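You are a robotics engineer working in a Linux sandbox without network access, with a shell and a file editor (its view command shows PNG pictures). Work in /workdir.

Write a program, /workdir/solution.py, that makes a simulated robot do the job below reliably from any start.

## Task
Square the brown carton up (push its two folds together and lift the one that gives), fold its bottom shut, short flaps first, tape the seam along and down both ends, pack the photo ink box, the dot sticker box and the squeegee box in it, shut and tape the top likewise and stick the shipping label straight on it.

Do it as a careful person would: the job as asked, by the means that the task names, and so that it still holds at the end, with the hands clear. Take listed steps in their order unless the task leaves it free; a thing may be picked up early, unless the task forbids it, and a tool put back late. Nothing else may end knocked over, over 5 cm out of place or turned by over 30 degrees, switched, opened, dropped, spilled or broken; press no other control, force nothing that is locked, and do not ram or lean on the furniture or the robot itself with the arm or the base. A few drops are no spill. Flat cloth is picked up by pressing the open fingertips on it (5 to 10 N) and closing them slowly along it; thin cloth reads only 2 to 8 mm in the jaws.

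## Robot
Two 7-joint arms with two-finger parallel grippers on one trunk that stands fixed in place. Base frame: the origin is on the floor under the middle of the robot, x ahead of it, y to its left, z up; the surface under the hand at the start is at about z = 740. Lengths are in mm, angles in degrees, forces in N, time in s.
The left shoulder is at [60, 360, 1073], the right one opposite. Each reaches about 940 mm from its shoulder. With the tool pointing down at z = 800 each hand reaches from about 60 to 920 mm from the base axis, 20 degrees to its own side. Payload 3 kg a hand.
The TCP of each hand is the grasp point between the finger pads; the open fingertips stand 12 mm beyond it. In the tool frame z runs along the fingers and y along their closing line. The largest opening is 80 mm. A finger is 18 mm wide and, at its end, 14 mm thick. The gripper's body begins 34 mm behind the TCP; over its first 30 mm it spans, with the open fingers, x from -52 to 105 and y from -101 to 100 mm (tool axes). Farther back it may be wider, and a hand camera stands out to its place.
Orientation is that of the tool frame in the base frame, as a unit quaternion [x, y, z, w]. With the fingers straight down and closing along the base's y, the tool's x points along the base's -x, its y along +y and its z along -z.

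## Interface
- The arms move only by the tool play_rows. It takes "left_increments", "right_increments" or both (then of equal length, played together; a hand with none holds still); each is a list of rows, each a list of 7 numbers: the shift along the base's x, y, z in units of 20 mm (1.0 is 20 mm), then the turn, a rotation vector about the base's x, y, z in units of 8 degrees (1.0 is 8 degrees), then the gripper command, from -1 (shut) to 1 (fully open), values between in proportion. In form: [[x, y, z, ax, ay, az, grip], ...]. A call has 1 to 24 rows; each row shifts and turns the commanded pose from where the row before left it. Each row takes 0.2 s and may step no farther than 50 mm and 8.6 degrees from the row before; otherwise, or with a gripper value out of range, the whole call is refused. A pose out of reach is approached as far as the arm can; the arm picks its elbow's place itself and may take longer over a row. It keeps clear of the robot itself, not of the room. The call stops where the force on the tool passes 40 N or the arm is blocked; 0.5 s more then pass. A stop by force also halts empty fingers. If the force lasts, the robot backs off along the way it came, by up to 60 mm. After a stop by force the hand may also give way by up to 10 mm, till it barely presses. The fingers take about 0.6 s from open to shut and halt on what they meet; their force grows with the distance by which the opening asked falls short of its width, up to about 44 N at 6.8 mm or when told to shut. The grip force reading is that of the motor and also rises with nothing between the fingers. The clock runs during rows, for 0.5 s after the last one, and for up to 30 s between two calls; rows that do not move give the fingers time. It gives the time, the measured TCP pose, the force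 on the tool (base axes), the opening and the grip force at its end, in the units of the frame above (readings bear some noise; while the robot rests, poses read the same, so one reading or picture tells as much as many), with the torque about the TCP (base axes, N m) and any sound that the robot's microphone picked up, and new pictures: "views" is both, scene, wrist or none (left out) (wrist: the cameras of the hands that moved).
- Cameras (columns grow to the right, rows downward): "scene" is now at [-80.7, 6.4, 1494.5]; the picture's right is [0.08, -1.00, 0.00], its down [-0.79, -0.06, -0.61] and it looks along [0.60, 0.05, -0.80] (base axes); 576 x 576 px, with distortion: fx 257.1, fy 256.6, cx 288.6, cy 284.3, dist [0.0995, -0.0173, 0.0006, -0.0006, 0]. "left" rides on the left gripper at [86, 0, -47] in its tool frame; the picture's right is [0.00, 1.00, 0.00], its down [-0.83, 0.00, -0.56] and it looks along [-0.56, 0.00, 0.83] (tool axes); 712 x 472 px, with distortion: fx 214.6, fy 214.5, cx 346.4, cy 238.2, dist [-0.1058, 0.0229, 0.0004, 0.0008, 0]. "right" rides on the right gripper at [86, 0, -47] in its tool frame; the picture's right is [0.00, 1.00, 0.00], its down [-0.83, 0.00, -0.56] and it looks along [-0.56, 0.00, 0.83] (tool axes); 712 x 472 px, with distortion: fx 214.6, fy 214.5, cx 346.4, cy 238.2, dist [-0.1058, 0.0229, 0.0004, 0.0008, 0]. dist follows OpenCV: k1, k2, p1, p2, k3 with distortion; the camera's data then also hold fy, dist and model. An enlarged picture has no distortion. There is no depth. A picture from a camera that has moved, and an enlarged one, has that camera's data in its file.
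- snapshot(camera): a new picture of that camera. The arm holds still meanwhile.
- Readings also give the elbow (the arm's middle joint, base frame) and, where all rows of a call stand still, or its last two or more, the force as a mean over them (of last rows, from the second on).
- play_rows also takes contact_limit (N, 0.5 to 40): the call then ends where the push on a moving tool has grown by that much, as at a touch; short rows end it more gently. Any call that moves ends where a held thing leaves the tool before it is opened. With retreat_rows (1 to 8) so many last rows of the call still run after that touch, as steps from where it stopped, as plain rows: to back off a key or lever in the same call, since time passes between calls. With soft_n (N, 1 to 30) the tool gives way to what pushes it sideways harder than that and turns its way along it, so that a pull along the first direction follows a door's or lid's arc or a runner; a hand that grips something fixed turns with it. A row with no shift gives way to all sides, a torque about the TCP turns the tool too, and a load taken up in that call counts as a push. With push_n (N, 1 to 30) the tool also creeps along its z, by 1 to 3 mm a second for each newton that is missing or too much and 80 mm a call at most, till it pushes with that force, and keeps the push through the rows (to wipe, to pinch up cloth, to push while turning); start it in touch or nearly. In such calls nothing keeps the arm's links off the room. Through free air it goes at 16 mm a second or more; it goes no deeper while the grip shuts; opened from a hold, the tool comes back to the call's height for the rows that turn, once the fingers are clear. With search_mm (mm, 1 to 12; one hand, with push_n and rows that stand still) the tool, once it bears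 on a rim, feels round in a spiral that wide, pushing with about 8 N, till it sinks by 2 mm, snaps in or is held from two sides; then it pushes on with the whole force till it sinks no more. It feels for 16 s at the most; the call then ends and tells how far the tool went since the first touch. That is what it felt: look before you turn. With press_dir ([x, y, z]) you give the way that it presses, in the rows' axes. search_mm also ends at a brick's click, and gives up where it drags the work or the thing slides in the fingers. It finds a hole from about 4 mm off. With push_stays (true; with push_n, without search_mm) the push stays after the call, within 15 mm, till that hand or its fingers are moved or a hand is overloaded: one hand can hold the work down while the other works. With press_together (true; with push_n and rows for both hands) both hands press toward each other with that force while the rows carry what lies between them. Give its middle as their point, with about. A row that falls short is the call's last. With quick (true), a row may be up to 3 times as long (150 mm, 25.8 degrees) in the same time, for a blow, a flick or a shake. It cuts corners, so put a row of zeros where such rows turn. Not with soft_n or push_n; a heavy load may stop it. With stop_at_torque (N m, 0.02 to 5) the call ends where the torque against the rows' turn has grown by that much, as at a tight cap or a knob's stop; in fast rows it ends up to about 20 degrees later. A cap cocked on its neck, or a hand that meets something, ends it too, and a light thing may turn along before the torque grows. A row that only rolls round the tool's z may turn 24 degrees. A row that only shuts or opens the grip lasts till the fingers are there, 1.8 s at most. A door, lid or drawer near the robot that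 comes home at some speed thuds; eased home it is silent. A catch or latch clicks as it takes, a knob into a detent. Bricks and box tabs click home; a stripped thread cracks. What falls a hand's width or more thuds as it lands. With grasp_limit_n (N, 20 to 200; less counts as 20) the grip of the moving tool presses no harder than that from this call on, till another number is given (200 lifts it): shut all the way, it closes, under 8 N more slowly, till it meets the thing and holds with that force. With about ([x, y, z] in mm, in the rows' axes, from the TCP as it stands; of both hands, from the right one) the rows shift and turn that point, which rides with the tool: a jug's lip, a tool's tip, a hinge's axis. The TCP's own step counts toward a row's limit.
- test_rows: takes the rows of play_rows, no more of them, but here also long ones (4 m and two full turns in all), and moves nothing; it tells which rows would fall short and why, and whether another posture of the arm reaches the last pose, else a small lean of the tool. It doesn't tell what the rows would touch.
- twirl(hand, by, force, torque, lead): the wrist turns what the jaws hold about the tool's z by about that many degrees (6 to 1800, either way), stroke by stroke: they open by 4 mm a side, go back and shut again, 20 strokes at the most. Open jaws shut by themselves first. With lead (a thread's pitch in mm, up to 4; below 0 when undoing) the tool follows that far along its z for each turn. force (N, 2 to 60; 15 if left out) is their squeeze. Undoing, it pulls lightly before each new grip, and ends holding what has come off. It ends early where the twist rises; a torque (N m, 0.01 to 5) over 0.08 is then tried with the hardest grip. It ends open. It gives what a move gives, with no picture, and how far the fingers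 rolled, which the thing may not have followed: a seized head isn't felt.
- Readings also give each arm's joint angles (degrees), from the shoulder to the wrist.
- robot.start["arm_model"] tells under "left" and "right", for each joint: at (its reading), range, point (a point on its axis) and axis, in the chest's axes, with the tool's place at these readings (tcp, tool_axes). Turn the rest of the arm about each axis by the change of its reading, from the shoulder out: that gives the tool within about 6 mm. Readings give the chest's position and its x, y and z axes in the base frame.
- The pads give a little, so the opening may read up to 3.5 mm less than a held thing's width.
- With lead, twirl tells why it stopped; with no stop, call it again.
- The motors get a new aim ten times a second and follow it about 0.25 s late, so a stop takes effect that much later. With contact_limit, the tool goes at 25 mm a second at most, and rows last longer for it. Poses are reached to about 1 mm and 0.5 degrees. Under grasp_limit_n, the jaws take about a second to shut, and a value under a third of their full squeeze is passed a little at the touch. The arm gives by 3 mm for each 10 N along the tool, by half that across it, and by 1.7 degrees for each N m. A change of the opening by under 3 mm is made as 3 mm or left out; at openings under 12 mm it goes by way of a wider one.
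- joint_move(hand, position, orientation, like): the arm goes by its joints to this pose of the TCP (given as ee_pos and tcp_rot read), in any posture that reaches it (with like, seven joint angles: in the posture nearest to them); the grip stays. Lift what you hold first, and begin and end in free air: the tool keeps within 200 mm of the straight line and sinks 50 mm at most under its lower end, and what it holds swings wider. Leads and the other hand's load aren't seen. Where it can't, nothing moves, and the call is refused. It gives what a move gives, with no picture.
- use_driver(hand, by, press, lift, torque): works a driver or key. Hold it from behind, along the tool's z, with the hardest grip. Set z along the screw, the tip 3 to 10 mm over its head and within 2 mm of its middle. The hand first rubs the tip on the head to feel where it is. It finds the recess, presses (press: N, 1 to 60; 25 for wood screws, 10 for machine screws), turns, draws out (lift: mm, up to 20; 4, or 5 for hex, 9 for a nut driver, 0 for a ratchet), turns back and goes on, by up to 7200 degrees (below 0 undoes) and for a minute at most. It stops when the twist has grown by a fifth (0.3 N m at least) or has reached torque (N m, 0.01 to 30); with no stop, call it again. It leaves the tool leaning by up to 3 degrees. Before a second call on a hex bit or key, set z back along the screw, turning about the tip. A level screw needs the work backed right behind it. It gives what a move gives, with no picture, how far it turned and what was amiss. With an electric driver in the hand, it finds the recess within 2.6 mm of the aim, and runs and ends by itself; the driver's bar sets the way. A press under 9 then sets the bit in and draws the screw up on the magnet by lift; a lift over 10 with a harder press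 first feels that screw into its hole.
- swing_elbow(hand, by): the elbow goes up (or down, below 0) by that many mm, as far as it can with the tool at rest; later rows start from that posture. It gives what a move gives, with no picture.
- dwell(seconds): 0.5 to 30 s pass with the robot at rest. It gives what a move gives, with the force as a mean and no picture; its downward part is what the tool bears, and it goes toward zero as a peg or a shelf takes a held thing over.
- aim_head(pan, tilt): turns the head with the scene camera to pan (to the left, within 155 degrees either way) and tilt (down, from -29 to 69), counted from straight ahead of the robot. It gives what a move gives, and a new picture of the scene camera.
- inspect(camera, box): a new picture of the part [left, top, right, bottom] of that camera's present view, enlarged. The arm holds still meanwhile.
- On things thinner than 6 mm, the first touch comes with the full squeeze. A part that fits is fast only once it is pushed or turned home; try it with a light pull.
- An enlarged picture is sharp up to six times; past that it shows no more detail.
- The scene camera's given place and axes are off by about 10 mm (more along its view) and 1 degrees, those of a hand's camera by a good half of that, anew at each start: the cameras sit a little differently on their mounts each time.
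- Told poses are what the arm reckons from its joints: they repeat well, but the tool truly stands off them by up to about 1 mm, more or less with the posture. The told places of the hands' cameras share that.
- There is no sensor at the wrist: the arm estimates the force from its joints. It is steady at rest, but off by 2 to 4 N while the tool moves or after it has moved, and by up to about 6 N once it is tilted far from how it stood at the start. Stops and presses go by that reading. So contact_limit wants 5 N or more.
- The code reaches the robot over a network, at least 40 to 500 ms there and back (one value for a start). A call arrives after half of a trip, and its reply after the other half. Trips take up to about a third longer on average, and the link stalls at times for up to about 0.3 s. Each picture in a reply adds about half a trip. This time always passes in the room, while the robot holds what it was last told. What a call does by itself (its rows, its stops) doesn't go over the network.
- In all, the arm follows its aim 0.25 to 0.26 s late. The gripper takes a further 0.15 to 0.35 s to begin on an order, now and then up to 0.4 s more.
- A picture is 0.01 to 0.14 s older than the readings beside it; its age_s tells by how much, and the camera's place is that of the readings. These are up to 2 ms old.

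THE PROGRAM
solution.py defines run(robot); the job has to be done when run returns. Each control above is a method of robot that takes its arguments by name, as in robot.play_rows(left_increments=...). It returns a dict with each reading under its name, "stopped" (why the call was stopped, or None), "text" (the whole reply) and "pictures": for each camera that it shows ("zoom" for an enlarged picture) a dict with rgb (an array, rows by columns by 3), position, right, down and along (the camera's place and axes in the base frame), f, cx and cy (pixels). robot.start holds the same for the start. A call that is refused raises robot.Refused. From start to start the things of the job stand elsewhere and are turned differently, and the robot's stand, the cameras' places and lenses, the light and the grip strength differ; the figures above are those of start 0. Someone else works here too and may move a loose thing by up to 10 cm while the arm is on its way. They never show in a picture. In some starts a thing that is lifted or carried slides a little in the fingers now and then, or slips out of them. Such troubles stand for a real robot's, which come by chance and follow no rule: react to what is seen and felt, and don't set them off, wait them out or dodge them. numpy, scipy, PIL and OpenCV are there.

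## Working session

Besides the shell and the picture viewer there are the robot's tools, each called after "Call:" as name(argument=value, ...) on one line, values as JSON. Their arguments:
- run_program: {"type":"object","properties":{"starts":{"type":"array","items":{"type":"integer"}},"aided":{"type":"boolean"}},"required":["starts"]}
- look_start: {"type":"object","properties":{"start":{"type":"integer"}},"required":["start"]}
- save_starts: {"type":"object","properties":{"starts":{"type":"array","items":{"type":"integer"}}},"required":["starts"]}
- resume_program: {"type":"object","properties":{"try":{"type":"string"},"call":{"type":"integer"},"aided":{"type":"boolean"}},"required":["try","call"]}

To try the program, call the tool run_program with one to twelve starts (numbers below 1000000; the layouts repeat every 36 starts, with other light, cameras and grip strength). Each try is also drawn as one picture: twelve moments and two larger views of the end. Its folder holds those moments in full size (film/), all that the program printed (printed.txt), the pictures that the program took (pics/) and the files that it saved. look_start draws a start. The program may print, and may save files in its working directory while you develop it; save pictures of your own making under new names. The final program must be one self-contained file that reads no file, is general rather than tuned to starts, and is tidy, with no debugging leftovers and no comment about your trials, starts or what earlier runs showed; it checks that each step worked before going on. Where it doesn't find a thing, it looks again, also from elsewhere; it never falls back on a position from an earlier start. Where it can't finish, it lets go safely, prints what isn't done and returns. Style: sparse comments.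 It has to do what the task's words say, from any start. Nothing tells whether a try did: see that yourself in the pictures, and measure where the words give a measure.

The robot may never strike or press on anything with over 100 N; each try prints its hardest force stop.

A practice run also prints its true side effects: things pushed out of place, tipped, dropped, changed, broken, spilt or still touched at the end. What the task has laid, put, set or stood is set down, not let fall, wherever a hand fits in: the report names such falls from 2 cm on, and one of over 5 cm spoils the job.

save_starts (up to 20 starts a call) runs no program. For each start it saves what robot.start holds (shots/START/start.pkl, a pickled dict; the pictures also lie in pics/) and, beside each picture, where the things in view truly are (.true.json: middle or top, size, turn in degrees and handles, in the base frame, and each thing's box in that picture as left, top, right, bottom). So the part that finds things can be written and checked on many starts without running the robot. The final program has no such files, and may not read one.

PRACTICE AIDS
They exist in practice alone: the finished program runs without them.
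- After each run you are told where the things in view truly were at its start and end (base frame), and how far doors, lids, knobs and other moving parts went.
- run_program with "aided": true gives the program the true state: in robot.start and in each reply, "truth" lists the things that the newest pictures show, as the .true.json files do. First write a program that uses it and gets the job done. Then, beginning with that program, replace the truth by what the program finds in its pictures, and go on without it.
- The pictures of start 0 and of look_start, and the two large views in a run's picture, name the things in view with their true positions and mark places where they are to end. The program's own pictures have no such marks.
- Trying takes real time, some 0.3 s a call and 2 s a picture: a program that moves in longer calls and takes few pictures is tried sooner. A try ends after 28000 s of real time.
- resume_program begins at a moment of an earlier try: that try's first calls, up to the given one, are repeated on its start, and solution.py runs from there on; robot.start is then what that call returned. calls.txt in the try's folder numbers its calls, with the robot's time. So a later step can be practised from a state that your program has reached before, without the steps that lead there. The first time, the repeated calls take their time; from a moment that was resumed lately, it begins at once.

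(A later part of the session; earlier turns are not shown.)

```bash
cd /workdir; cat src/20_things.py src/30_poses.py
```

```text
CARD=3.5
ITEMS={'photo ink box':(105,42,42),'dot sticker box':(58,56,38),'squeegee box':(90,54,24)}
SIZES=dict(ITEMS,feeder=(120,118,75))
PAINT=dict(zip(ITEMS,('teal','purple','orange')))
LABEL_HEIGHT=75

class Thing:
    """A camera sees a thing as convex parts, each a colour and its corners. SPREAD is how unsure each of its numbers is."""
    SPREAD=vec(30,30,10)
    PERIOD=360
    def vary(self,by): self.middle,self.yaw=self.middle+vec(by[0],by[1],0),self.yaw+by[2]
    def like(self,**changes):
        other=copy.deepcopy(self); vars(other).update(changes)
        return other
    def near(self,other,mm=12,degrees=6): return norm(self.middle-other.middle)<mm and abs(wrap(self.yaw-other.yaw))<degrees

class Block(Thing):
    """A box that stands on the table, or on something of the given height."""
    PERIOD=180
    def __init__(self,name,middle,yaw,base=0): self.name,self.middle,self.yaw,self.base,self.size=name,on_table(middle),yaw,base,vec(*SIZES[name])
    def box(self): return Box(self.middle+Z*(self.base+self.size[2]/2),spin(self.yaw),self.size/2)
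    def parts(self): return [(PAINT[self.name],self.box().corners())]
    def outline(self): return self.middle+(shell(-self.size/2,self.size/2,20)+Z*self.size[2]/2)@spin(self.yaw).T

class Label(Thing):
    PERIOD=180
    def __init__(self,middle,yaw): self.middle,self.yaw=middle,yaw
    def parts(self): return [('white',Box(self.middle,spin(self.yaw),(38.3,57.5,0)).corners())]

class Feeder(Block):
    PERIOD=360
    def parts(self):
        back=heading(self.yaw+90); body=Box(self.middle+back*4.5+Z*36.7,spin(self.yaw),(59.3,53.5,36.7))
        return [('dark',body.corners())]+Label(self.middle-back*25.8+Z*LABEL_HEIGHT,self.yaw).parts()

class Carton(Thing):
    """Lying, its middle is that of the wall it lies on. The flaps are the upper ones: left, right, far, near."""
    SPREAD=vec(30,30,10,8,4,4,4,4)
    PERIOD=180
    def __init__(self,middle,yaw,stance='lying',skew=2,flaps=(0,0,0,0)): self.middle,self.yaw,self.stance,self.skew,self.flaps=on_table(middle),yaw,stance,skew,vec(*flaps)
    @property
    def left(self): return -heading(self.yaw)
    @property
    def far(self): return heading(self.yaw+90)
    @property
    def top(self): return 178.75 if self.stance=='inverted' else 104.75
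    @property
    def ceiling(self): return TABLE+50+(160*sin(self.skew) if self.stance=='lying' else self.top+75*cos(self.flaps).max())
    def at(self,along,across,up=0): return self.middle+self.left*along+self.far*across+Z*(self.top+up)
    def outline(self):
        """Points round its foot."""
        side=-self.left*cos(self.skew)+self.far*sin(self.skew)
        if self.stance=='lying': return self.middle-self.left*75+shell((-180,-126,0),(180,126,10),20)@spin(self.yaw).T
        return self.middle+shell((-108,-78,0),(108,78,10),20)@np.array([self.left,side,Z])
    def vary(self,by):
        super().vary(by)
        if self.skew>10: self.skew+=by[3]
        if self.stance!='lying': self.flaps=self.flaps+by[4:]
    def parts(self):
        parts=[('card',plate.corners()) for plate in self.plates()]
        if self.stance=='upright': parts.append(('card',Box(self.middle+Z*3.5,spin(self.yaw),(103,77,3.4)).corners()))
        return parts
    def plates(self):
        u,v,up,base=-self.left,self.far,Z,self.middle+Z*(self.top-52.5)
        if self.stance=='lying':
            v,up=Z,-self.far; base=self.middle+u*75*cos(self.skew)+Z*(75*sin(self.skew)+CARD)
        side=u*cos(self.skew)+v*sin(self.skew); out=u*sin(self.skew)-v*cos(self.skew); plates=[]
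        walls=[(-105*u-1.3*out,-out,side,76,72.4,0),(105*u+1.3*out,out,side,76,72.4,0),(75*side+1.75*v,v,u,106,102.4,1.75),(-75*side-1.75*v,-v,u,106,102.4,1.75)]
        for (offset,normal,edge,half,flap_half,lift),angle in zip(walls,self.flaps):
            plates.append(Box(base+offset,np.column_stack([normal,edge,up]),(1.75,half,50.75)))
            along=up*cos(angle)-normal*sin(angle); length=37.3+lift/2
            plates.append(Box(base+offset+up*(49+lift)+along*length,np.column_stack([np.cross(edge,along),edge,along]),(1.75,flap_half,length)))
            if self.stance!='upright': plates.append(Box(base+offset-up*(49+lift+length),np.column_stack([normal,edge,up]),(1.75,flap_half,length)))
        return plates

class Gun(Thing):
    """The tape gun. Its x runs from the middle of the handle toward the roller, and z is up where it lies."""
    ROLLER=vec(235,-33,0)
    ROLL=vec(127,25,0)
    GRIP=vec(35,0,0),lean(vec(1,0,0),30)
    def __init__(self,middle,yaw): self.middle,self.yaw=on_table(middle),yaw
    SHAPE=[('red',Box(vec(5.5,0,-0.5),np.eye(3),(64.5,10.2,14.5)).corners()),('red',disc(vec(130,26.6,23.5),36.8,0)),('tape',disc(vec(130,26.6,-0.5),54.3,24))]
    def pose(self): return self.middle+Z*29,spin(self.yaw)
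    def parts(self):
        middle,axes=self.pose()
        return [(colour,middle+corners@axes.T) for colour,corners in Gun.SHAPE]
    def boxes(self):
        parts=(((0,0,29),(60,12,17)),((127,25,29),(55,55,29)),((160,-20,29),(90,28,29)))
        return [Box(self.middle+spin(self.yaw)@vec(*middle),spin(self.yaw),half) for middle,half in parts]
    def grasp(self,along=35,tilt=30,camera_low=True,roll=0,height=29):
        axis=heading(self.yaw)
        return self.middle+Z*height+axis*along,turn(axis,roll)@lean(axis,tilt,camera_low),60

class HeldGun(Gun):
    """The gun in the jaws, where it can slide and turn. The grip is the hand's place and axes in the gun's frame."""
    SPREAD=vec(6,4,4)
    def __init__(self,hand,grip): self.hand,self.grip=hand,grip
    def vary(self,by): self.grip=self.grip[0]+vec(by[0],0,by[1]),turn(vec(0,1,0),by[2])@self.grip[1]
    def pose(self):
        axes=self.hand[1]@self.grip[1].T
        return self.hand[0]-axes@self.grip[0],axes

def both(pose): return {h:pose(h) for h in HANDS}
def right_only(poses): return [dict(right=pose) for pose in poses]

def camera_hand(target,toward,tilt,distance):
    """The hand's camera looks at the target from that far, tipped from the vertical toward a level direction."""
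    R=lean(toward,tilt-34)
    return target-distance*(toward*sin(tilt)-Z*cos(tilt))-R@vec(86,0,-47),R,80

ASIDE=dict(left=(vec(420,390,1160),lean(heading(10),15),80),right=(vec(480,-520,1060),lean(heading(25),10),80))

def drag_hands(k,z): return dict(left=(k.middle+k.left*55+Z*z,lean(-k.left,8),0),right=(k.middle-k.left*180+Z*z,lean(k.left,0,False),0))

def fold_hands(k,angle,squeeze=None,z=0,lag=False):
    """A fingertip edge in the crease of each fold of the lying carton, where a squeeze opens it best; the right one carries its fold up."""
    u=-k.left; x=80*np.clip((angle-25)/65,0,1)**1.3; late=np.clip((angle-45)/45,0,1); early=np.interp(angle,[14,45],[1,0])
    if squeeze is None: squeeze=np.interp(angle,[8,25,40],[9,3,0])
    if lag: x,late,early=80,1,0
    tilt=4+30*late+2*(1-early); L,R=lean(u,tilt),lean(-u,18*early-4,False)
    left=k.middle+u*(x+0.8*squeeze-105)+Z*(1.9+18*sin(tilt)+np.interp(angle,[2,6,30],[0,2,3])+z)
    right=k.middle+u*(x-1.2*squeeze+105+150*cos(angle))+Z*(150*sin(angle)-3+6.3*early-8*late+z)
    return dict(left=(left-12*L[:,2]+9*L[:,0],L,50),right=(right-12*R[:,2]-9*R[:,0],R,50))

def pinch_hands(k,opening=0,z=0,out=75):
    """Each hand on one long flap of the upturned carton."""
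    wall=75*(k.far*sin(k.skew)-k.left*cos(k.skew))+1.75*k.far
    return both(lambda h:(k.middle-SIDE[h]*(wall-k.left*out)+Z*(240+z),lean(-k.left*SIDE[h],28),opening))

def short_hands(k,x,z):
    """The back of a finger x inside each short flap's crease."""
    def hand(h):
        inward=-SIDE[h]*k.left; R=frame(inward*sin(10)-Z*cos(10),-k.far)
        return k.at(0,0,z-4.5)+inward*(x-105)-40*(inward*cos(10)+Z*sin(10))-12*R[:,2],R,80
    return both(hand)

def hold_hand(k,z): return tip(k.at(0,-42,z),lean(k.far,8),80)
def far_hand(k,across,z): return tip(k.at(70,across,z),lean(spin(np.interp(across,[65,150],[45,60]))@-k.far,45))
def near_hand(k,across,z): return tip(k.at(-50,-across,z),lean(k.far,12))
def straddle_hand(k,z): return tip(k.at(52,0,z),lean(spin(45)@-k.far,45),70)
def beside_hand(k,z): return tip(k.at(40,60,z),lean(spin(25)@-k.far,40))

def long_arc(angle):
    flared=[(165,22),(158,22),(150,22),(141,27),(133,32),(120,42),(107,52)] if angle<-8 else [(130,57),(118,57),(106,57)]
    return flared+[(95,57),(85,57),(75,55),(65,50),(56,41),(49,31),(44,20),(40,9),(38,2),(38,-1)]

def long_steps(k):
    far,near=long_arc(k.flaps[2]),long_arc(k.flaps[3])
    steps=[dict(left=far_hand(k,*far[0]),right=hold_hand(k,100)),dict(right=hold_hand(k,-21))]+[dict(left=far_hand(k,*p)) for p in far[::3]]
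    steps+=right_only([hold_hand(k,100),near_hand(k,near[0][0],90),near_hand(k,*near[0]),near_hand(k,*near[-1])])
    return steps+[dict(left=straddle_hand(k,-6))]

def gun_hand(k,grip,along,up,pitch):
    """The right hand's pose for the roller's axle over the seam, with the handle ahead and pitched up."""
    x=-cos(pitch)*k.left-sin(pitch)*Z; y=-sin(pitch)*k.left+cos(pitch)*Z; axes=np.column_stack([x,y,np.cross(x,y)])
    return k.at(along,0,up+1.75)+axes@(grip[0]-Gun.ROLLER),axes@grip[1],0

def roller_hand(k,grip,run,pitch,press,drag=2):
    """The same for a point run mm along the tape from mid seam, aimed so that the yielding arm presses with that force."""
    end=np.sign(run); over=abs(run)-108.5; normal=heading(90-end*90*np.clip(over/20,0,1))[:2]
    axle=vec(end*min(abs(run),108.5),-max(over-20,0))+12*normal
    force=press*normal-drag*vec(normal[1],-normal[0])
    lever=200*vec(-sin(pitch),cos(pitch))-33*vec(cos(pitch),sin(pitch))
    along,up=axle-0.25*(force-(0,3.5))-4.4e-5*(force@lever-315*cos(pitch))*lever
    return gun_hand(k,grip,along,up,pitch)

def tape_steps(k,grip):
    first=[(-150,20,98),(-112,-52,100),(-112,5,100),(-105,9,80),(-40,10,80)]; rest=[(110,9,75),(135,14,60),(130,-4,36),(114,-58,34),(195,-10,55),(170,70,75),(0,90,85)]
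    steps=right_only(gun_hand(k,grip,*p) for p in first)+[dict(left=p) for p in (straddle_hand(k,25),beside_hand(k,20),beside_hand(k,-8))]
    return steps+right_only(gun_hand(k,grip,*p) for p in rest)

def clamp_hands(middle,yaw,turned,tilt,squeeze):
    """Both hands' open fingertips on the end walls of a carton that is turned about its seam."""
    up=turn(-heading(yaw),turned)@Z
    def hand(h):
        inward=SIDE[h]*heading(yaw); R=frame(inward*cos(tilt)-up*sin(tilt),-up)
        return middle-inward*(108.5-squeeze+9*abs(sin(tilt)))-12*R[:,2],R,80
    return both(hand)

def flare_hands(k,long,angle,z=0):
    """A finger inside each short or each long flap; of the long ones the left hand takes the near one."""
    def hand(h):
        out,R=SIDE[h]*k.left,lean(k.far,0)
        early=np.interp(angle,[-8,35],[1,0])*long
        if long: out,R=(-k.far,lean(-k.left,38,False)) if h=='left' else (k.far,turn(k.left,-10)@lean(k.left,12))
        point=k.at(15*long+12*early*SIDE[h],0,3.5*long-3.25)+out*(106.75-30*long+54*sin(angle)-2*cos(angle))+Z*(54*cos(angle)+2*sin(angle)+9*abs(R[2,0])+z)
        return point+40*R[:,1]*np.sign(R[:,1]@out)-12*R[:,2],R,80
    return both(hand)

def block_hand(block,angle,tilt,offset=0,roll=0,camera_low=False):
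    """A grasp from above, with the fingers tipped toward that angle from the block's length and that far from its middle."""
    toward=heading(block.yaw+angle); R=turn(toward,roll)@lean(toward,tilt,camera_low)
    depth=min(14+27*abs(sin(roll)),block.size[2]-3-9*sin(tilt)-50*abs(sin(roll)))
    return block.middle+Z*(block.base+block.size[2]-depth)+toward*offset-12*R[:,2],R,80
```

```bash
cd /workdir; cat src/35_sight.py
```

```text
# Against the table: log(red/green) and log(blue/green) at two ends of a line, the distance from it, and a range of log brightness.
COLOURS=dict(table=((0,0.005),(0.005,-0.02),0.06,(-1.6,0.5)),card=((0.25,-0.2),(0.35,-0.3),0.07,(-2.3,0.7)),
             tape=((0.44,-0.45),(0.6,-0.9),0.09,(-2.3,0.5)),orange=((0.55,-0.33),(0.76,-0.85),0.09,(-2,0.5)),
             red=((0.75,-0.02),(1.2,-0.1),0.22,(-2,0.5)),teal=((-0.13,0.08),(-0.9,0.12),0.08,(-2,0.7)),
             purple=((0.24,0.3),(0.55,0.8),0.12,(-2,0.5)),white=((0.1,0.08),(0.16,0.03),0.07,(0.1,2)),
             dark=((0.04,0.17),(0.11,0.08),0.07,(-3,-0.7)))
MOUNT_SPREAD=dict(scene=vec(10,10,15,1,1,1),left=vec(6,6,8,0.6,0.6,0.6),right=vec(6,6,8,0.6,0.6,0.6))

def tones(rgb):
    logs=np.log(cv2.GaussianBlur(rgb.astype(np.float32),(0,0),0.7)+4)
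    return np.dstack([logs[...,0]-logs[...,1],logs[...,2]-logs[...,1],logs.mean(2)])

def table_tone(pictures):
    """The tone of the green table top, the least red of the large surfaces, which gives a camera's colour cast."""
    x=np.vstack([tones(picture['rgb'])[::3,::3].reshape(-1,3) for picture in pictures]); x=x[(x[:,0]>-0.36)&(x[:,1]<0.1)&(x[:,2]>4.2)]
    tone=np.median(x[np.argsort(x[:,0])[:len(x)//7]],0)
    for _ in range(5): tone=np.median(x[norm(x[:,:2]-tone[:2])<0.04],0)
    return tone

class View:
    """An undistorted picture. The mount is the camera's shift and turn from its told place; bulk is balls that hide things."""
    def __init__(self,camera,picture,mount,tone,bulk):
        self.camera,self.mount=camera,mount; self.f,self.centre=picture['f'],vec(picture['cx'],picture['cy'])
        self.position,self.axes=vec(*picture['position']),np.column_stack([picture[k] for k in ('right','down','along')])
        self.rgb=picture['rgb'].astype(np.float32); self.size=np.array(self.rgb.shape[1::-1]); self.maps={}
        if 'dist' in picture:
            lens=[np.array([[self.f,0,picture['cx']],[0,fy,picture['cy']],[0,0,1]]) for fy in (picture['fy'],self.f)]
            self.rgb=cv2.undistort(self.rgb,lens[0],np.array(picture['dist']),None,lens[1])
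        self.tones=tones(self.rgb)-tone; light=self.tones[::3,::3,2][norm(self.tones[::3,::3,:2])<0.04]
        if len(light)>1000: self.tones[...,2]-=np.percentile(light,60)
        self.open=np.ones(self.size[::-1],np.float32)
        for pixel,depth,radius in zip(*self.project(bulk[:,:3]),bulk[:,3]):
            if depth>radius+8: cv2.circle(self.open,pixel.astype(int).tolist(),int(self.f*radius/depth)+1,0,-1)
    def project(self,points,mount=None):
        mount=self.mount if mount is None else mount
        local=(points-self.position)@(self.axes@Rotation.from_rotvec(mount[3:],degrees=True).as_matrix())-mount[:3]
        return self.centre+self.f*local[...,:2]/np.maximum(local[...,2:],1),local[...,2]
    def ground(self,pixels):
        """The points of the table's plane that these pixels show."""
        axes=self.axes@Rotation.from_rotvec(self.mount[3:],degrees=True).as_matrix(); origin=self.position+axes@self.mount[:3]
        rays=np.c_[(pixels-self.centre)/self.f,np.ones(len(pixels))]@axes.T
        return origin+rays*(TABLE-origin[2])/np.minimum(rays[:,2:],-0.01)
    def colour(self,name):
        if name not in self.maps:
            a,b,radius,(low,high)=COLOURS[name]; x=self.tones[...,:2]-np.float32(a); line=np.float32(b)-np.float32(a); light=self.tones[...,2]
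            x-=np.clip(x@line/(line@line),0,1)[...,None]*line
            self.maps[name]=np.clip(1.5-np.hypot(x[...,0],x[...,1])/radius,0,1)*(light>low)*(light<high)*self.open
        return self.maps[name]
    def at(self,image,pixels):
        return cv2.remap(image,pixels.reshape(len(pixels),-1,2).astype(np.float32),None,cv2.INTER_LINEAR)
    def hulls(self,parts):
        """For each part before the camera: its colour, and the numbers (-1 where it is cut off) and pixels of the corners on its outline."""
        first=0
        for colour,corners in parts:
            depths=self.project(corners)[1]-20; front,behind=np.flatnonzero(depths>0),np.flatnonzero(depths<=0)
            if len(front):
                cuts=[corners[i]+(corners[j]-corners[i])*depths[i]/(depths[i]-depths[j]) for i in front for j in behind]
                pixels=self.project(np.vstack([corners[front]]+cuts))[0]; hull=cv2.convexHull(pixels.astype(np.float32),returnPoints=False)[:,0]
                if len(hull)>2: yield colour,np.r_[first+front,np.full(len(cuts),-1)][hull],pixels[hull]
            first+=len(corners)
    def cover(self,hulls):
        mask=np.zeros(self.size[::-1],np.uint8)
        for _,_,pixels in hulls: cv2.fillConvexPoly(mask,np.round(pixels*8).astype(np.int32),1,shift=3)
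        return mask
    def edges(self,parts,reach):
        """Seeks the edges of the parts within reach of their outline.

        Each row holds two corners, the share between them, the outward normal, the edge's offset in mm,
        how clear it is, mm to the pixel, and whether the picture belies the outline there."""
        hulls=list(self.hulls(parts)); corners=np.vstack([c for _,c in parts]); found=[np.zeros((0,9))]
        for colour in sorted({hull[0] for hull in hulls}):
            rows,walls=[],[]
            for _,numbers,pixels in (hull for hull in hulls if hull[0]==colour):
                sides=np.roll(pixels,-1,0)-pixels; normals=sides[:,::-1]*(1,-1)/norm(sides)[:,None]; walls.append((normals,(normals*pixels).sum(1)))
                for i,j,side,normal in zip(numbers,np.roll(numbers,-1),sides,normals):
                    n=int(min(norm(side),norm(corners[i]-corners[j]))/5+0.5)*(min(i,j)>=0); rows+=[(i,j,(k+0.5)/n,*normal) for k in range(n)]
            if not rows: continue
            rows=np.array(rows); pixels,depths=self.project(between(corners,rows)); scale=depths/self.f
            across=pixels[:,None]+rows[:,None,3:]*(np.maximum(3,2.5/scale)[:,None]*(-1,1,0.07))[...,None]
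            covered=np.any([(across@normals.T<levels).all(2) for normals,levels in walls],0)
            keep=(covered==(True,False,False)).all(1)&(self.at(self.open,across)>0.99).all(1)
            if not keep.any(): continue
            rows,pixels,scale,across=rows[keep],pixels[keep],scale[keep],across[keep]
            span=np.clip(reach/scale,2,45); offsets=np.arange(-int(span.max())-4,int(span.max())+5)
            line=pixels[:,None]+rows[:,None,3:]*offsets[:,None]; own=self.at(self.colour(colour),line); beyond=self.at(self.colour('table'),line)
            if colour in PAINT.values(): own=np.maximum(own,0.6*self.at(self.colour('white'),line))
            if colour in ('white','red'): beyond=self.at(self.open,line)-own
            rgb=self.at(self.rgb,line); slope=norm(rgb[:,2:]-rgb[:,:-2])[:,2:-2]; offsets=offsets[3:-3]
            clear=(own[:,:-6]+own[:,1:-5])*(beyond[:,5:-1]+beyond[:,6:])/4
            merit=(clear*np.sqrt(slope)*np.maximum(0,1-(offsets/(span[:,None]+1))**2)**0.5)[:,1:-1]; best=merit.argmax(1)+1; n=np.arange(len(rows))
            a,b,c=(slope[n,best+k] for k in (-1,0,1)); offset=offsets[best]+np.clip((c-a)/(2*np.maximum(2*b-a-c,0.1*b+1e-6)),-1,1)
            belied=self.at(self.colour('table'),across)[:,0]>0.6
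            found.append(np.column_stack([rows,offset*scale,clear[n,best]*(clear[n,best]>0.25)*(merit.max(1)>0),scale,belied]))
        return np.vstack(found)

def between(corners,rows):
    a,b=(corners[...,rows[:,k].astype(int),:] for k in (0,1))
    return a+(b-a)*rows[:,2:3]

class Match:
    """How many outline points agree with the pictures, how many are belied, and how unsure the place and turn stay."""
    def __init__(self,thing,points,agree,belied,unsure):
        self.thing,self.agree,self.belied,self.unsure=thing,agree,belied,unsure
        self.value=agree-2*belied; self.wrong=belied>6+0.15*agree
        self.sure=not self.wrong and agree>=max(20,points/5) and unsure[:3].max()<1.5

def fit(things,views,reaches,mounts=()):
    """Shifts the things, and these mounts, till outlines lie on edges."""
    spreads=[thing.SPREAD for thing in things]+[MOUNT_SPREAD[camera] for camera in mounts]
    ends=np.cumsum([len(s) for s in spreads]); slots=[slice(end-len(s),end) for end,s in zip(ends,spreads)]; spread=np.concatenate(spreads)
    total=np.r_[np.zeros(ends[len(things)-1]),np.ravel([mounts[camera] for camera in mounts])]/spread
    for reach in reaches:
        slopes,edges=[],[]
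        for thing,slot in zip(things,slots):
            parts=thing.parts(); shapes=[parts]
            for by in np.diag(thing.SPREAD)/100: other=thing.like(); other.vary(by); shapes.append(other.parts())
            shapes=np.array([np.vstack([c for _,c in shape]) for shape in shapes])
            for view in views:
                rows=view.edges(parts,reach); points=between(shapes,rows); pixels=view.project(points)[0]; J=np.zeros((len(rows),len(spread),2))
                J[:,slot]=(pixels[1:]-pixels[0]).transpose(1,0,2)
                for camera,place in zip(mounts,slots[len(things):]):
                    if camera==view.camera: J[:,place]=np.stack([view.project(points[0],view.mount+by)[0]-pixels[0] for by in np.diag(spread[place])/100],1)
                slopes.append(100*(J*rows[:,None,3:5]).sum(2)*rows[:,7:8]); edges.append(rows)
        J=np.vstack(slopes); offset,clear,scale,belied=np.vstack(edges)[:,5:].T; noise=np.hypot(0.8,0.8*scale); change=0*total
        for width in (reach,reach/2,reach/4,reach/4):
            weight=clear/noise**2/(1+((offset-J@change)/np.maximum(width,noise))**2)**2
            hessian=J.T@(J*weight[:,None])+np.eye(len(spread)); change=np.linalg.solve(hessian,J.T@(weight*offset)-total)
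        total+=change
        for thing,slot in zip(things,slots): thing.vary((change*spread)[slot])
        for camera,slot in zip(mounts,slots[len(things):]): mounts[camera]+=(change*spread)[slot]
    agree=(clear>0)&(abs(offset-J@change)<1.5*noise)
    return Match(things[0],len(agree),agree.sum(),(belied*~agree).sum(),np.sqrt(np.diag(np.linalg.inv(hessian)))*spread)

def scan(thing,views,places,yaws):
    """Copies of the thing at those places and turns that cover most of its colours and least of the table, best first."""
    parts=thing.like(middle=thing.middle*Z,yaw=0).parts(); random=np.random.default_rng(0)
    core=shell((-15,-15,0),(15,15,1),20)+Z*(parts[0][1][:,2].mean()-TABLE)
    signs=sum(view.at(view.colour(colour),view.project(places[:,None]+core)[0]).sum(1) for view in views for colour in {c for c,_ in parts})
    places=places[np.argsort(-signs)[:min(max((signs>0).sum(),1),700)]]; scores=np.zeros((len(yaws),len(places)))
    for colour in {colour for colour,_ in parts}:
        group=[corners for c,corners in parts if c==colour]; points=[]
        for corners in group:
            n=36//len(group)+2; points.append(0.1*corners.mean(0)+0.9*between(corners,np.c_[random.integers(len(corners),size=(n,2)),random.random(n)]))
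        for view in views:
            merit=view.colour(colour)-view.colour('table')
            for score,yaw in zip(scores,yaws): score+=view.at(merit,view.project(places[:,None]*(1,1,0)+np.vstack(points)@spin(yaw).T)[0]).mean(1)
    found=[]
    for i in np.argsort(-scores,None)[:300]:
        other=thing.like(middle=places[i%len(places)],yaw=yaws[i//len(places)])
        if len(found)<4 and not any(norm(other.middle-x.middle)<20 and abs(wrap(other.yaw-x.yaw,thing.PERIOD))<25 for x in found): found.append(other)
    return found

def flap_angles(carton,views):
    """The angles at which the flaps cover most card and least else; those known so far, where nothing clearly speaks against them."""
    found=carton.flaps.copy()
    for i in range(2*(found[2:].max()>45),4):
        n=1+i*len(carton.plates())//4; angles=np.r_[found[i],-70:91:10]; scores=np.zeros(len(angles))
        shapes=[carton.like(flaps=np.where(np.arange(4)==i,angle,found)).parts() for angle in angles]
        for view in views:
            merit=(view.colour('card')+0.3*view.colour('tape')-view.colour('table')-0.3*view.open)*(1-view.cover(view.hulls(shapes[0][:n]+shapes[0][n+1:])))
            scores+=[(view.project(shape[n][1].mean(0))[1]/view.f)**2*merit[view.cover(view.hulls(shape[n:n+1]))>0].sum() for shape in shapes]
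        found[i]=angles[(scores-5*abs(angles-angles[0])-500*(angles!=angles[0])).argmax()]
    return found

def refine(thing,views,reach):
    match=fit([thing.like()],views,(reach,reach/2,reach/4,3))
    if isinstance(thing,Carton) and thing.stance!='lying' and match.agree>20:
        flaps=flap_angles(match.thing,views)
        if any(flaps!=match.thing.flaps):
            other=fit([match.thing.like(flaps=flaps)],views,(8,4,3))
            if other.value>match.value+15: return other
    return match

def search(thing,views,places,yaws): return max((refine(other,views,16) for other in scan(thing,views,places,yaws)),key=lambda match:match.value)

def locate(thing,views):
    """The best match at the thing's last place or, if that is in doubt, round it."""
    match=refine(thing,views,12)
    if match.sure: return match
    places=thing.middle+np.array([(x,y,0) for x in range(-120,121,10) for y in range(-120,121,10)])
    other=search(thing,views,places,thing.yaw+np.arange(-36,37,9))
    return other if other.sure and other.value>match.value else match
```

```bash
cd /workdir; cat src/40_job.py src/50_tape.py
```

```text
def expect(condition,otherwise):
    if not condition: raise Trouble(otherwise)

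class Job:
    def __init__(self,bot,eye):
        self.bot,self.eye=bot,eye
        self.corner=self.along=self.back=self.carton=self.gun=self.gun_home=self.grip=None
        self.blocks={}; self.packed={}
    def place(self,along,back): return self.corner+self.along*along+self.back*back
    def outward(self,spot): return bearing(spot-self.bot.arm['left'].points[1])
    def furnish(self):
        """The wall, with the leaflets that stand before it."""
        slope=self.back*sin(20)+Z*cos(20); face=np.cross(self.along,slope)
        self.bot.room=[Box(self.place(0,900)+Z*600,np.column_stack([self.along,self.back,Z]),(2000,200,900)),
                       Box(self.place(850,485)+slope*140-face*100,np.column_stack([self.along,slope,face]),(700,140,100))]
    @property
    def ceiling(self): return max(self.carton.ceiling,TABLE+LABEL_HEIGHT+50)
    def others(self,but=None): return [b.box() for b in self.blocks.values() if b is not but]+self.gun.boxes()
    def choose(self,wish,carton_at,steps_of,overhang=15,turns=(0,)):
        """The carton nearest to a wished place that the hands can work on, clear of everything else."""
        best=None; things=self.others()
        shifts=sorted(itertools.product(range(-120,46,15),range(-60,46,15),turns),key=lambda s:norm(vec(*s)*(1,1,3)))
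        for shift in shifts:
            value=-norm(vec(*shift)*(1,1,3))/15
            if best and value<=best[0]: break
            k=carton_at(self.place(*np.add(wish,shift[:2]))); k.yaw+=shift[2]; steps=steps_of(k); foot=k.outline()
            value+=min(0,self.bot.spare(steps)-25)+min(0,((foot-self.corner)@self.back).min()+overhang)
            if best and value<=best[0]: continue
            low=[pose for step in steps for pose in step.values() if pose[0][2]<TABLE+200]
            gap=min([box.distance(foot).min() for box in things]+[clearance(low,things) if low else 99])
            value+=min(0,gap-12)*0.7
            if not best or value>best[0]: best=value,k
        return best[1]
    def taping_place(self,stance,flaps=(0,0,0,0)):
        def steps(k):
            work=long_steps(k)+tape_steps(k,Gun.GRIP)
            if stance=='upright': return work+[clamp_hands(k.middle+Z*70,k.yaw,180,-46,-30)]
            return work+[pinch_hands(k.like(skew=a)) for a in (90,133)]+[short_hands(k,-25,58),clamp_hands(k.middle+Z*100,k.yaw,0,46,-20)]
        return self.choose((340,165),lambda spot:Carton(spot,self.outward(spot)+PAR['dy'],stance,90,flaps),steps)
    def packing_place(self):
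        def steps(k): return [flare_hands(k,long,a) for long in (0,1) for a in (-8,90,118)]+[short_hands(k,-98,20),clamp_hands(k.middle+Z*85,k.yaw,180,-36,-20)]
        return self.choose((410,120),lambda spot:Carton(spot,self.outward(spot)+PAR['py'],'upright',90),steps,turns=(0,-8))

    def look(self,thing): self.eye.find(self,thing)
    def hover(self,thing,steps_of,later_of=lambda:None):
        """Brings the hands above their work on a thing and looks, again if it has moved meanwhile; then on to the first step."""
        for _ in range(3):
            was=thing.like(); self.bot.approach(steps_of(),self.ceiling,later_of()); self.look(thing)
            if thing.near(was): return self.bot.go(steps_of()[0])
        raise Trouble('the thing does not stay in its place')

    def drag(self):
        """Draws the flat carton to a clear place."""
        k=self.carton; bot=self.bot
        def steps(c): return [fold_hands(c,2,-12)]+[fold_hands(c,a) for a in (40,55,70,80,92)]+[fold_hands(c,30,0,30,True)]
        goal=self.choose((360,130),lambda spot:Carton(spot,bearing(self.along)),steps,50,(0,-6,-12))
        if k.near(goal): return
        self.hover(k,lambda:[drag_hands(k,50),drag_hands(k,20),drag_hands(goal,20)])
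        bot.go(drag_hands(k,20),step=8); bot.go(drag_hands(goal,20),step=15,swing=3); bot.go(drag_hands(goal,90))
        k.middle,k.yaw=goal.middle,goal.yaw; self.look(k)
        expect(k.near(goal,25,8),'the flat carton did not come along')

    def open_up(self):
        """Pushes the two folds together and lifts the right one, at first by little so that it gives before the whole carton tilts."""
        k=self.carton; bot=self.bot
        self.hover(k,lambda:[fold_hands(k,2,-12,25)]+[fold_hands(k,a) for a in (2,40,70,92)]+[fold_hands(k,30,0,30,True)])
        bot.settle(fold_hands(k,2,-12,4),step=10); bot.go(fold_hands(k,2,-4),step=4); slack=bot.squeeze(k.left); bot.go(fold_hands(k,2,4),step=3)
        lift=[fold_hands(k,a,s) for a,s in zip((2,3,4,5,6,6,6,6,6,6,6,6),(4,4,4,5,5,6,7,8,9,10,10,10))]
        lift+=[fold_hands(k,a) for a in (7,8,9,10.5,12,14,16,18,20,22.5,25,28,31,33,33)]
        bot.play(lift)
        if bot.squeeze(k.left)-slack>15:
            bot.play(lift[::-1]); bot.go(fold_hands(k,2,-12,1),step=6); raise Trouble('the fold did not give')
        bot.play([fold_hands(k,a) for a in 33+59*ease(15)])
        bot.play(right_only(fold_hands(k,a,0,lag=True)['right'] for a in 92-62*ease(10)))
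        bot.go(dict(left=(bot.aim['left'][0]+k.left*40+Z*120,lean(-k.left,10),50),right=shifted(bot.aim['right'],Z*30-k.left*3)))
        k.middle,k.skew=k.middle-k.left*80,41; self.look(k)
        expect(k.skew>25,'the carton stayed flat')

    def stand(self):
        """Takes the carton by its upper bottom flap and stands it bottom up."""
        k=self.carton; bot=self.bot
        goal=self.choose((375,150),lambda spot:k.like(middle=spot,stance='inverted',skew=k.skew+6),lambda c:[pinch_hands(c),pinch_hands(c,34,55,55)],0)
        def path():
            rise=150*sin(k.skew)+7; grasp=k.middle-k.left*75*cos(k.skew)-k.far*102+Z*rise,frame(k.far,k.left),60
            hang=goal.middle+goal.far*(rise/2+6)+Z*228,spin(goal.yaw-k.yaw)@turn(k.left,90)@grasp[1],0
            return right_only([shifted(grasp,Z*10-k.far*70),grasp,shifted(grasp,Z*120,0),shifted(hang,Z*44),hang])
        self.hover(k,lambda:[dict(path()[0],left=ASIDE['left'])]+path()[1:]); steps=path()
        bot.go(steps[1],step=20); bot.grip('right',0)
        expect(0.8<bot.width('right')<8,'the flap is not in the fingers')
        bot.go(steps[2],step=30); bot.go(steps[3]); bot.go(steps[4],step=12,contact_limit=12)
        bot.grip('right',50); bot.go(dict(right=shifted(bot.aim['right'],Z*90)))
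        self.carton=goal; self.look(goal)

    def square(self):
        """Pinches both long flaps, carries the carton to the taping place and shears it past square, so that it springs back square."""
        k=self.carton; bot=self.bot; goal=self.taping_place('inverted')
        def sheared(skew,*args): return pinch_hands(goal.like(skew=skew),*args)
        def partway(x): return k.like(middle=k.middle+(goal.middle-k.middle)*x,yaw=k.yaw+(goal.yaw-k.yaw)*x,skew=k.skew+(92-k.skew)*x)
        self.hover(k,lambda:[pinch_hands(k,34,55,55),pinch_hands(k),sheared(92),sheared(135),sheared(92,40,60,100)])
        bot.go(pinch_hands(k,34,0,55),step=25); bot.go(pinch_hands(k,12,0,55)); bot.go(pinch_hands(k,12),step=10); bot.go(pinch_hands(k),hold=1)
        expect(all(0.8<bot.width(h)<8 for h in HANDS),'a flap is not in the fingers')
        bot.play([pinch_hands(partway(x),0,4*min(1,4*x,4-4*x)) for x in ease(14)])
        bot.play([sheared(a) for a in 92+43*ease(9)]); bot.play([sheared(a) for a in 135-43*ease(9)])
        bot.go(sheared(92,40)); bot.go(sheared(92,40,60,100))
        self.carton=goal; self.look(goal)
        expect(abs(goal.skew-90)<7,'the carton is not square')

    def fold_short(self):
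        """Folds both short flaps at once and past flat, so that they stay low."""
        k=self.carton; bot=self.bot
        arc=[(-25,58),(-16,58),(-4,56),(8,52),(20,45),(30,35),(36,22),(38,8),(36,-4),(32,-13),(28,-19),(25,-22)]
        if k.flaps[:2].min()<-8: arc=[(-98,20),(-86,20),(-76,30),(-61,44),(-43,53)]+arc
        back=[(25,-15),(25,0),(25,20),(20,50),(10,90),(0,110)]
        self.hover(k,lambda:[short_hands(k,*p) for p in arc[::3]+back[-1:]])
        bot.play([short_hands(k,*p) for p in arc[1:]]); bot.play([short_hands(k,*p) for p in back])
        k.flaps[:2]=65; self.look(k)
        expect(k.flaps[:2].min()>40,'a short flap still stands')

    def fold_long(self):
        """The right hand holds the short flaps flush for the far flap, then folds the near one. The left ends holding both."""
        k=self.carton; bot=self.bot; far,near=long_arc(k.flaps[2]),long_arc(k.flaps[3])
        self.hover(k,lambda:long_steps(k),lambda:tape_steps(k,Gun.GRIP))
        if k.flaps[2:].max()<20: bot.go(dict(right=hold_hand(k,-21)),step=25)
        bot.play([dict(left=far_hand(k,*p)) for p in far[1:]])
        bot.go(dict(left=far_hand(k,38,-6),right=hold_hand(k,100)))
        bot.go(dict(right=near_hand(k,near[0][0]+5,95))); k.flaps[:3]=90; self.look(k)
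        bot.go(dict(right=near_hand(k,*near[0])))
        bot.play(right_only(near_hand(k,*p) for p in near[1:]+[(38,-3)]))
        k.flaps[3]=90; self.look(k)
        bot.go(dict(left=shifted(far_hand(k,38,33),0,70))); bot.go(dict(left=straddle_hand(k,33))); bot.go(dict(left=straddle_hand(k,-6)),step=15)
        bot.go(dict(right=shifted(near_hand(k,60,150),-k.left*80))); self.look(k)
        expect(k.flaps[2:].min()>75,'a long flap is not down')

    def gun_holds(self,*guns):
        """Paths for sliding the gun by the end of its handle through these places, the roomiest first."""
        found=[]
        for along,tilt,roll in itertools.product((-30,-42),(25,35,45),(0,-8,-15,-22)):
            how=along,tilt,False,roll,29-roll/3; holds=[gun.grasp(*how) for gun in guns]; spare=self.bot.spare(right_only(holds))
            if spare>6 and hand_points(holds[0])[:,2].min()>TABLE+5: found.append((min(spare,25)+roll/2+along/4,how))
        return [how for _,how in sorted(found,reverse=True)]
    def move_gun(self,goal):
        gun=self.gun; bot=self.bot; holds=self.gun_holds(gun,goal); expect(holds,'the tape gun is out of reach')
        def path():
            a,b=gun.grasp(*holds[0]),goal.grasp(*holds[0])
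            return right_only([shifted(a,-60*a[1][:,2]),a,shifted(b,0,0),shifted(b,-60*b[1][:,2])])
        self.hover(gun,path); steps=path()
        bot.go(steps[1],step=15); bot.grip('right',0); expect(bot.width('right')>15,'the handle is not in the fingers')
        bot.go(steps[2],step=12); bot.grip('right',60); bot.go(steps[3])
        gun.middle,gun.yaw=goal.middle,goal.yaw; self.look(gun)
    def take_gun(self):
        bot=self.bot; gun=self.gun; self.look(gun)
        if bot.arm['right'].spare(gun.grasp())<12:
            nearer=(gun.like(middle=gun.middle-(self.along*0.5+self.back*0.87)*pull) for pull in range(10,400,10))
            self.move_gun(next(g for g in nearer if bot.arm['right'].spare(g.grasp())>25))
        def path():
            grasp=gun.grasp(); back=heading(gun.yaw)
            return right_only([shifted(grasp,Z*60-back*15),shifted(grasp,Z*30),grasp,shifted(grasp,Z*30,0),shifted(grasp,Z*280-back*120,0)])
        self.hover(gun,path); steps=path()
        bot.go(steps[1]); bot.go(steps[2],step=15); bot.grip('right',0)
        expect(19<bot.width('right')<26,'the handle is not in the fingers')
        self.hold_gun(Gun.GRIP); bot.go(steps[3],step=4); bot.go(steps[4],step=30)
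    def hold_gun(self,grip):
        self.grip=grip
        self.bot.arm['right'].load=(np.array([Gun.ROLL,Gun.ROLLER])-grip[0])@grip[1] if grip else Arm.EMPTY
    def roll(self,*keys):
        """Rolls through keys of (run, pitch, press[, drag])."""
        poses=[]
        for a,b in zip(keys,keys[1:]):
            n=int(max(abs(b[0]-a[0])/(3.5 if 108<abs(a[0]+b[0])/2<129 else 9),abs(b[1]-a[1])/5))+1
            poses+=[roller_hand(self.carton,self.grip,*(vec(*a)+(vec(*b)-a)*i/n)) for i in range(1,n+1)]
        self.bot.play(right_only(poses))
    def tape(self):
        """One strip: up the right end, along the seam and down the left end, where it is torn off."""
        bot=self.bot; k=self.carton
        def gun(*where): return dict(right=gun_hand(k,self.grip,*where))
        bot.ready(tape_steps(k,self.grip),self.ceiling)
        self.hold_gun(self.eye.gun_grip(self))
        bot.go(gun(-150,20,98)); bot.go(gun(-135,-55,100),hold=2); hanging=bot.force('right')[2]; bot.heard=''
        self.roll((-181,100,-6,0),(-180,100,0,0),(-179.5,100,3,0),(-179,100,6,0))
        self.roll((-179,100,6),(-128.5,100,6))
        self.roll((-128.5,100,6),(-118,90,6),(-108.5,80,12),(-100,80,15))
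        for _ in range(4):
            lack=15-(bot.force('right')[2]-hanging)
            if abs(lack)<3: break
            self.grip=self.grip[0]+vec(0.25*lack,0,0),self.grip[1]; bot.go(dict(right=roller_hand(k,self.grip,-100,80,15)),hold=2)
        self.roll((-100,80,15),(-40,80,15))
        bot.go(dict(left=straddle_hand(k,25))); bot.go(dict(left=beside_hand(k,20))); bot.go(dict(left=beside_hand(k,-8)),step=8)
        self.roll((-40,80,15),(60,79,15),(100,77,14),(108.5,76,11))
        corner=[(119,9,75),(124,9,73),(130,11,68),(135,13,60),(136,10,52),(135,6,44),(134,2,38),(132,-2,34),(128,-3,34),(124,-3,34),(120,-3,34),(117,-3,34),(114.5,-3,34)]
        bot.play([gun(*p) for p in corner])
        self.roll((138,34,7),(180,34,7))
        for where in ((140,-45,40),(195,-10,55),(170,70,75),(0,90,85)): bot.go(gun(*where),swing=6)
        bot.go(dict(left=beside_hand(k,25))); bot.go(dict(left=shifted(beside_hand(k,100),k.left*130)))
    def park_gun(self):
        bot=self.bot; axes=spin(self.gun.yaw)
        rest=self.gun.middle+Z*29+axes@self.grip[0],axes@self.grip[1],0; over=shifted(rest,Z*110-axes[:,0]*40)
        bot.ready(right_only([shifted(rest,Z*250-axes[:,0]*120),over,rest]),self.ceiling)
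        bot.go(dict(right=over)); bot.go(dict(right=shifted(rest,Z*40)),step=25); bot.go(dict(right=rest),step=8,contact_limit=8)
        bot.grip('right',60); self.hold_gun(None); bot.go(dict(right=shifted(over,0,60)))
    def check_tape(self):
        k=self.carton
        self.bot.ready([both(lambda h:camera_hand(k.at(108*SIDE[h],0,-30),-k.left*SIDE[h],50,230))],self.ceiling)
        self.look(k); self.eye.taped(self)
    def return_gun(self):
        gun,home=self.gun,self.gun_home; self.look(gun)
        if gun.near(home,15,8): return
        goals=(home.like(middle=home.middle+(gun.middle-home.middle)*x) for x in np.linspace(0,1,11))
        self.move_gun(next((goal for goal in goals if self.gun_holds(gun,goal)),home))
        expect(gun.near(home,45,25),'the tape gun is not back in its place')
```

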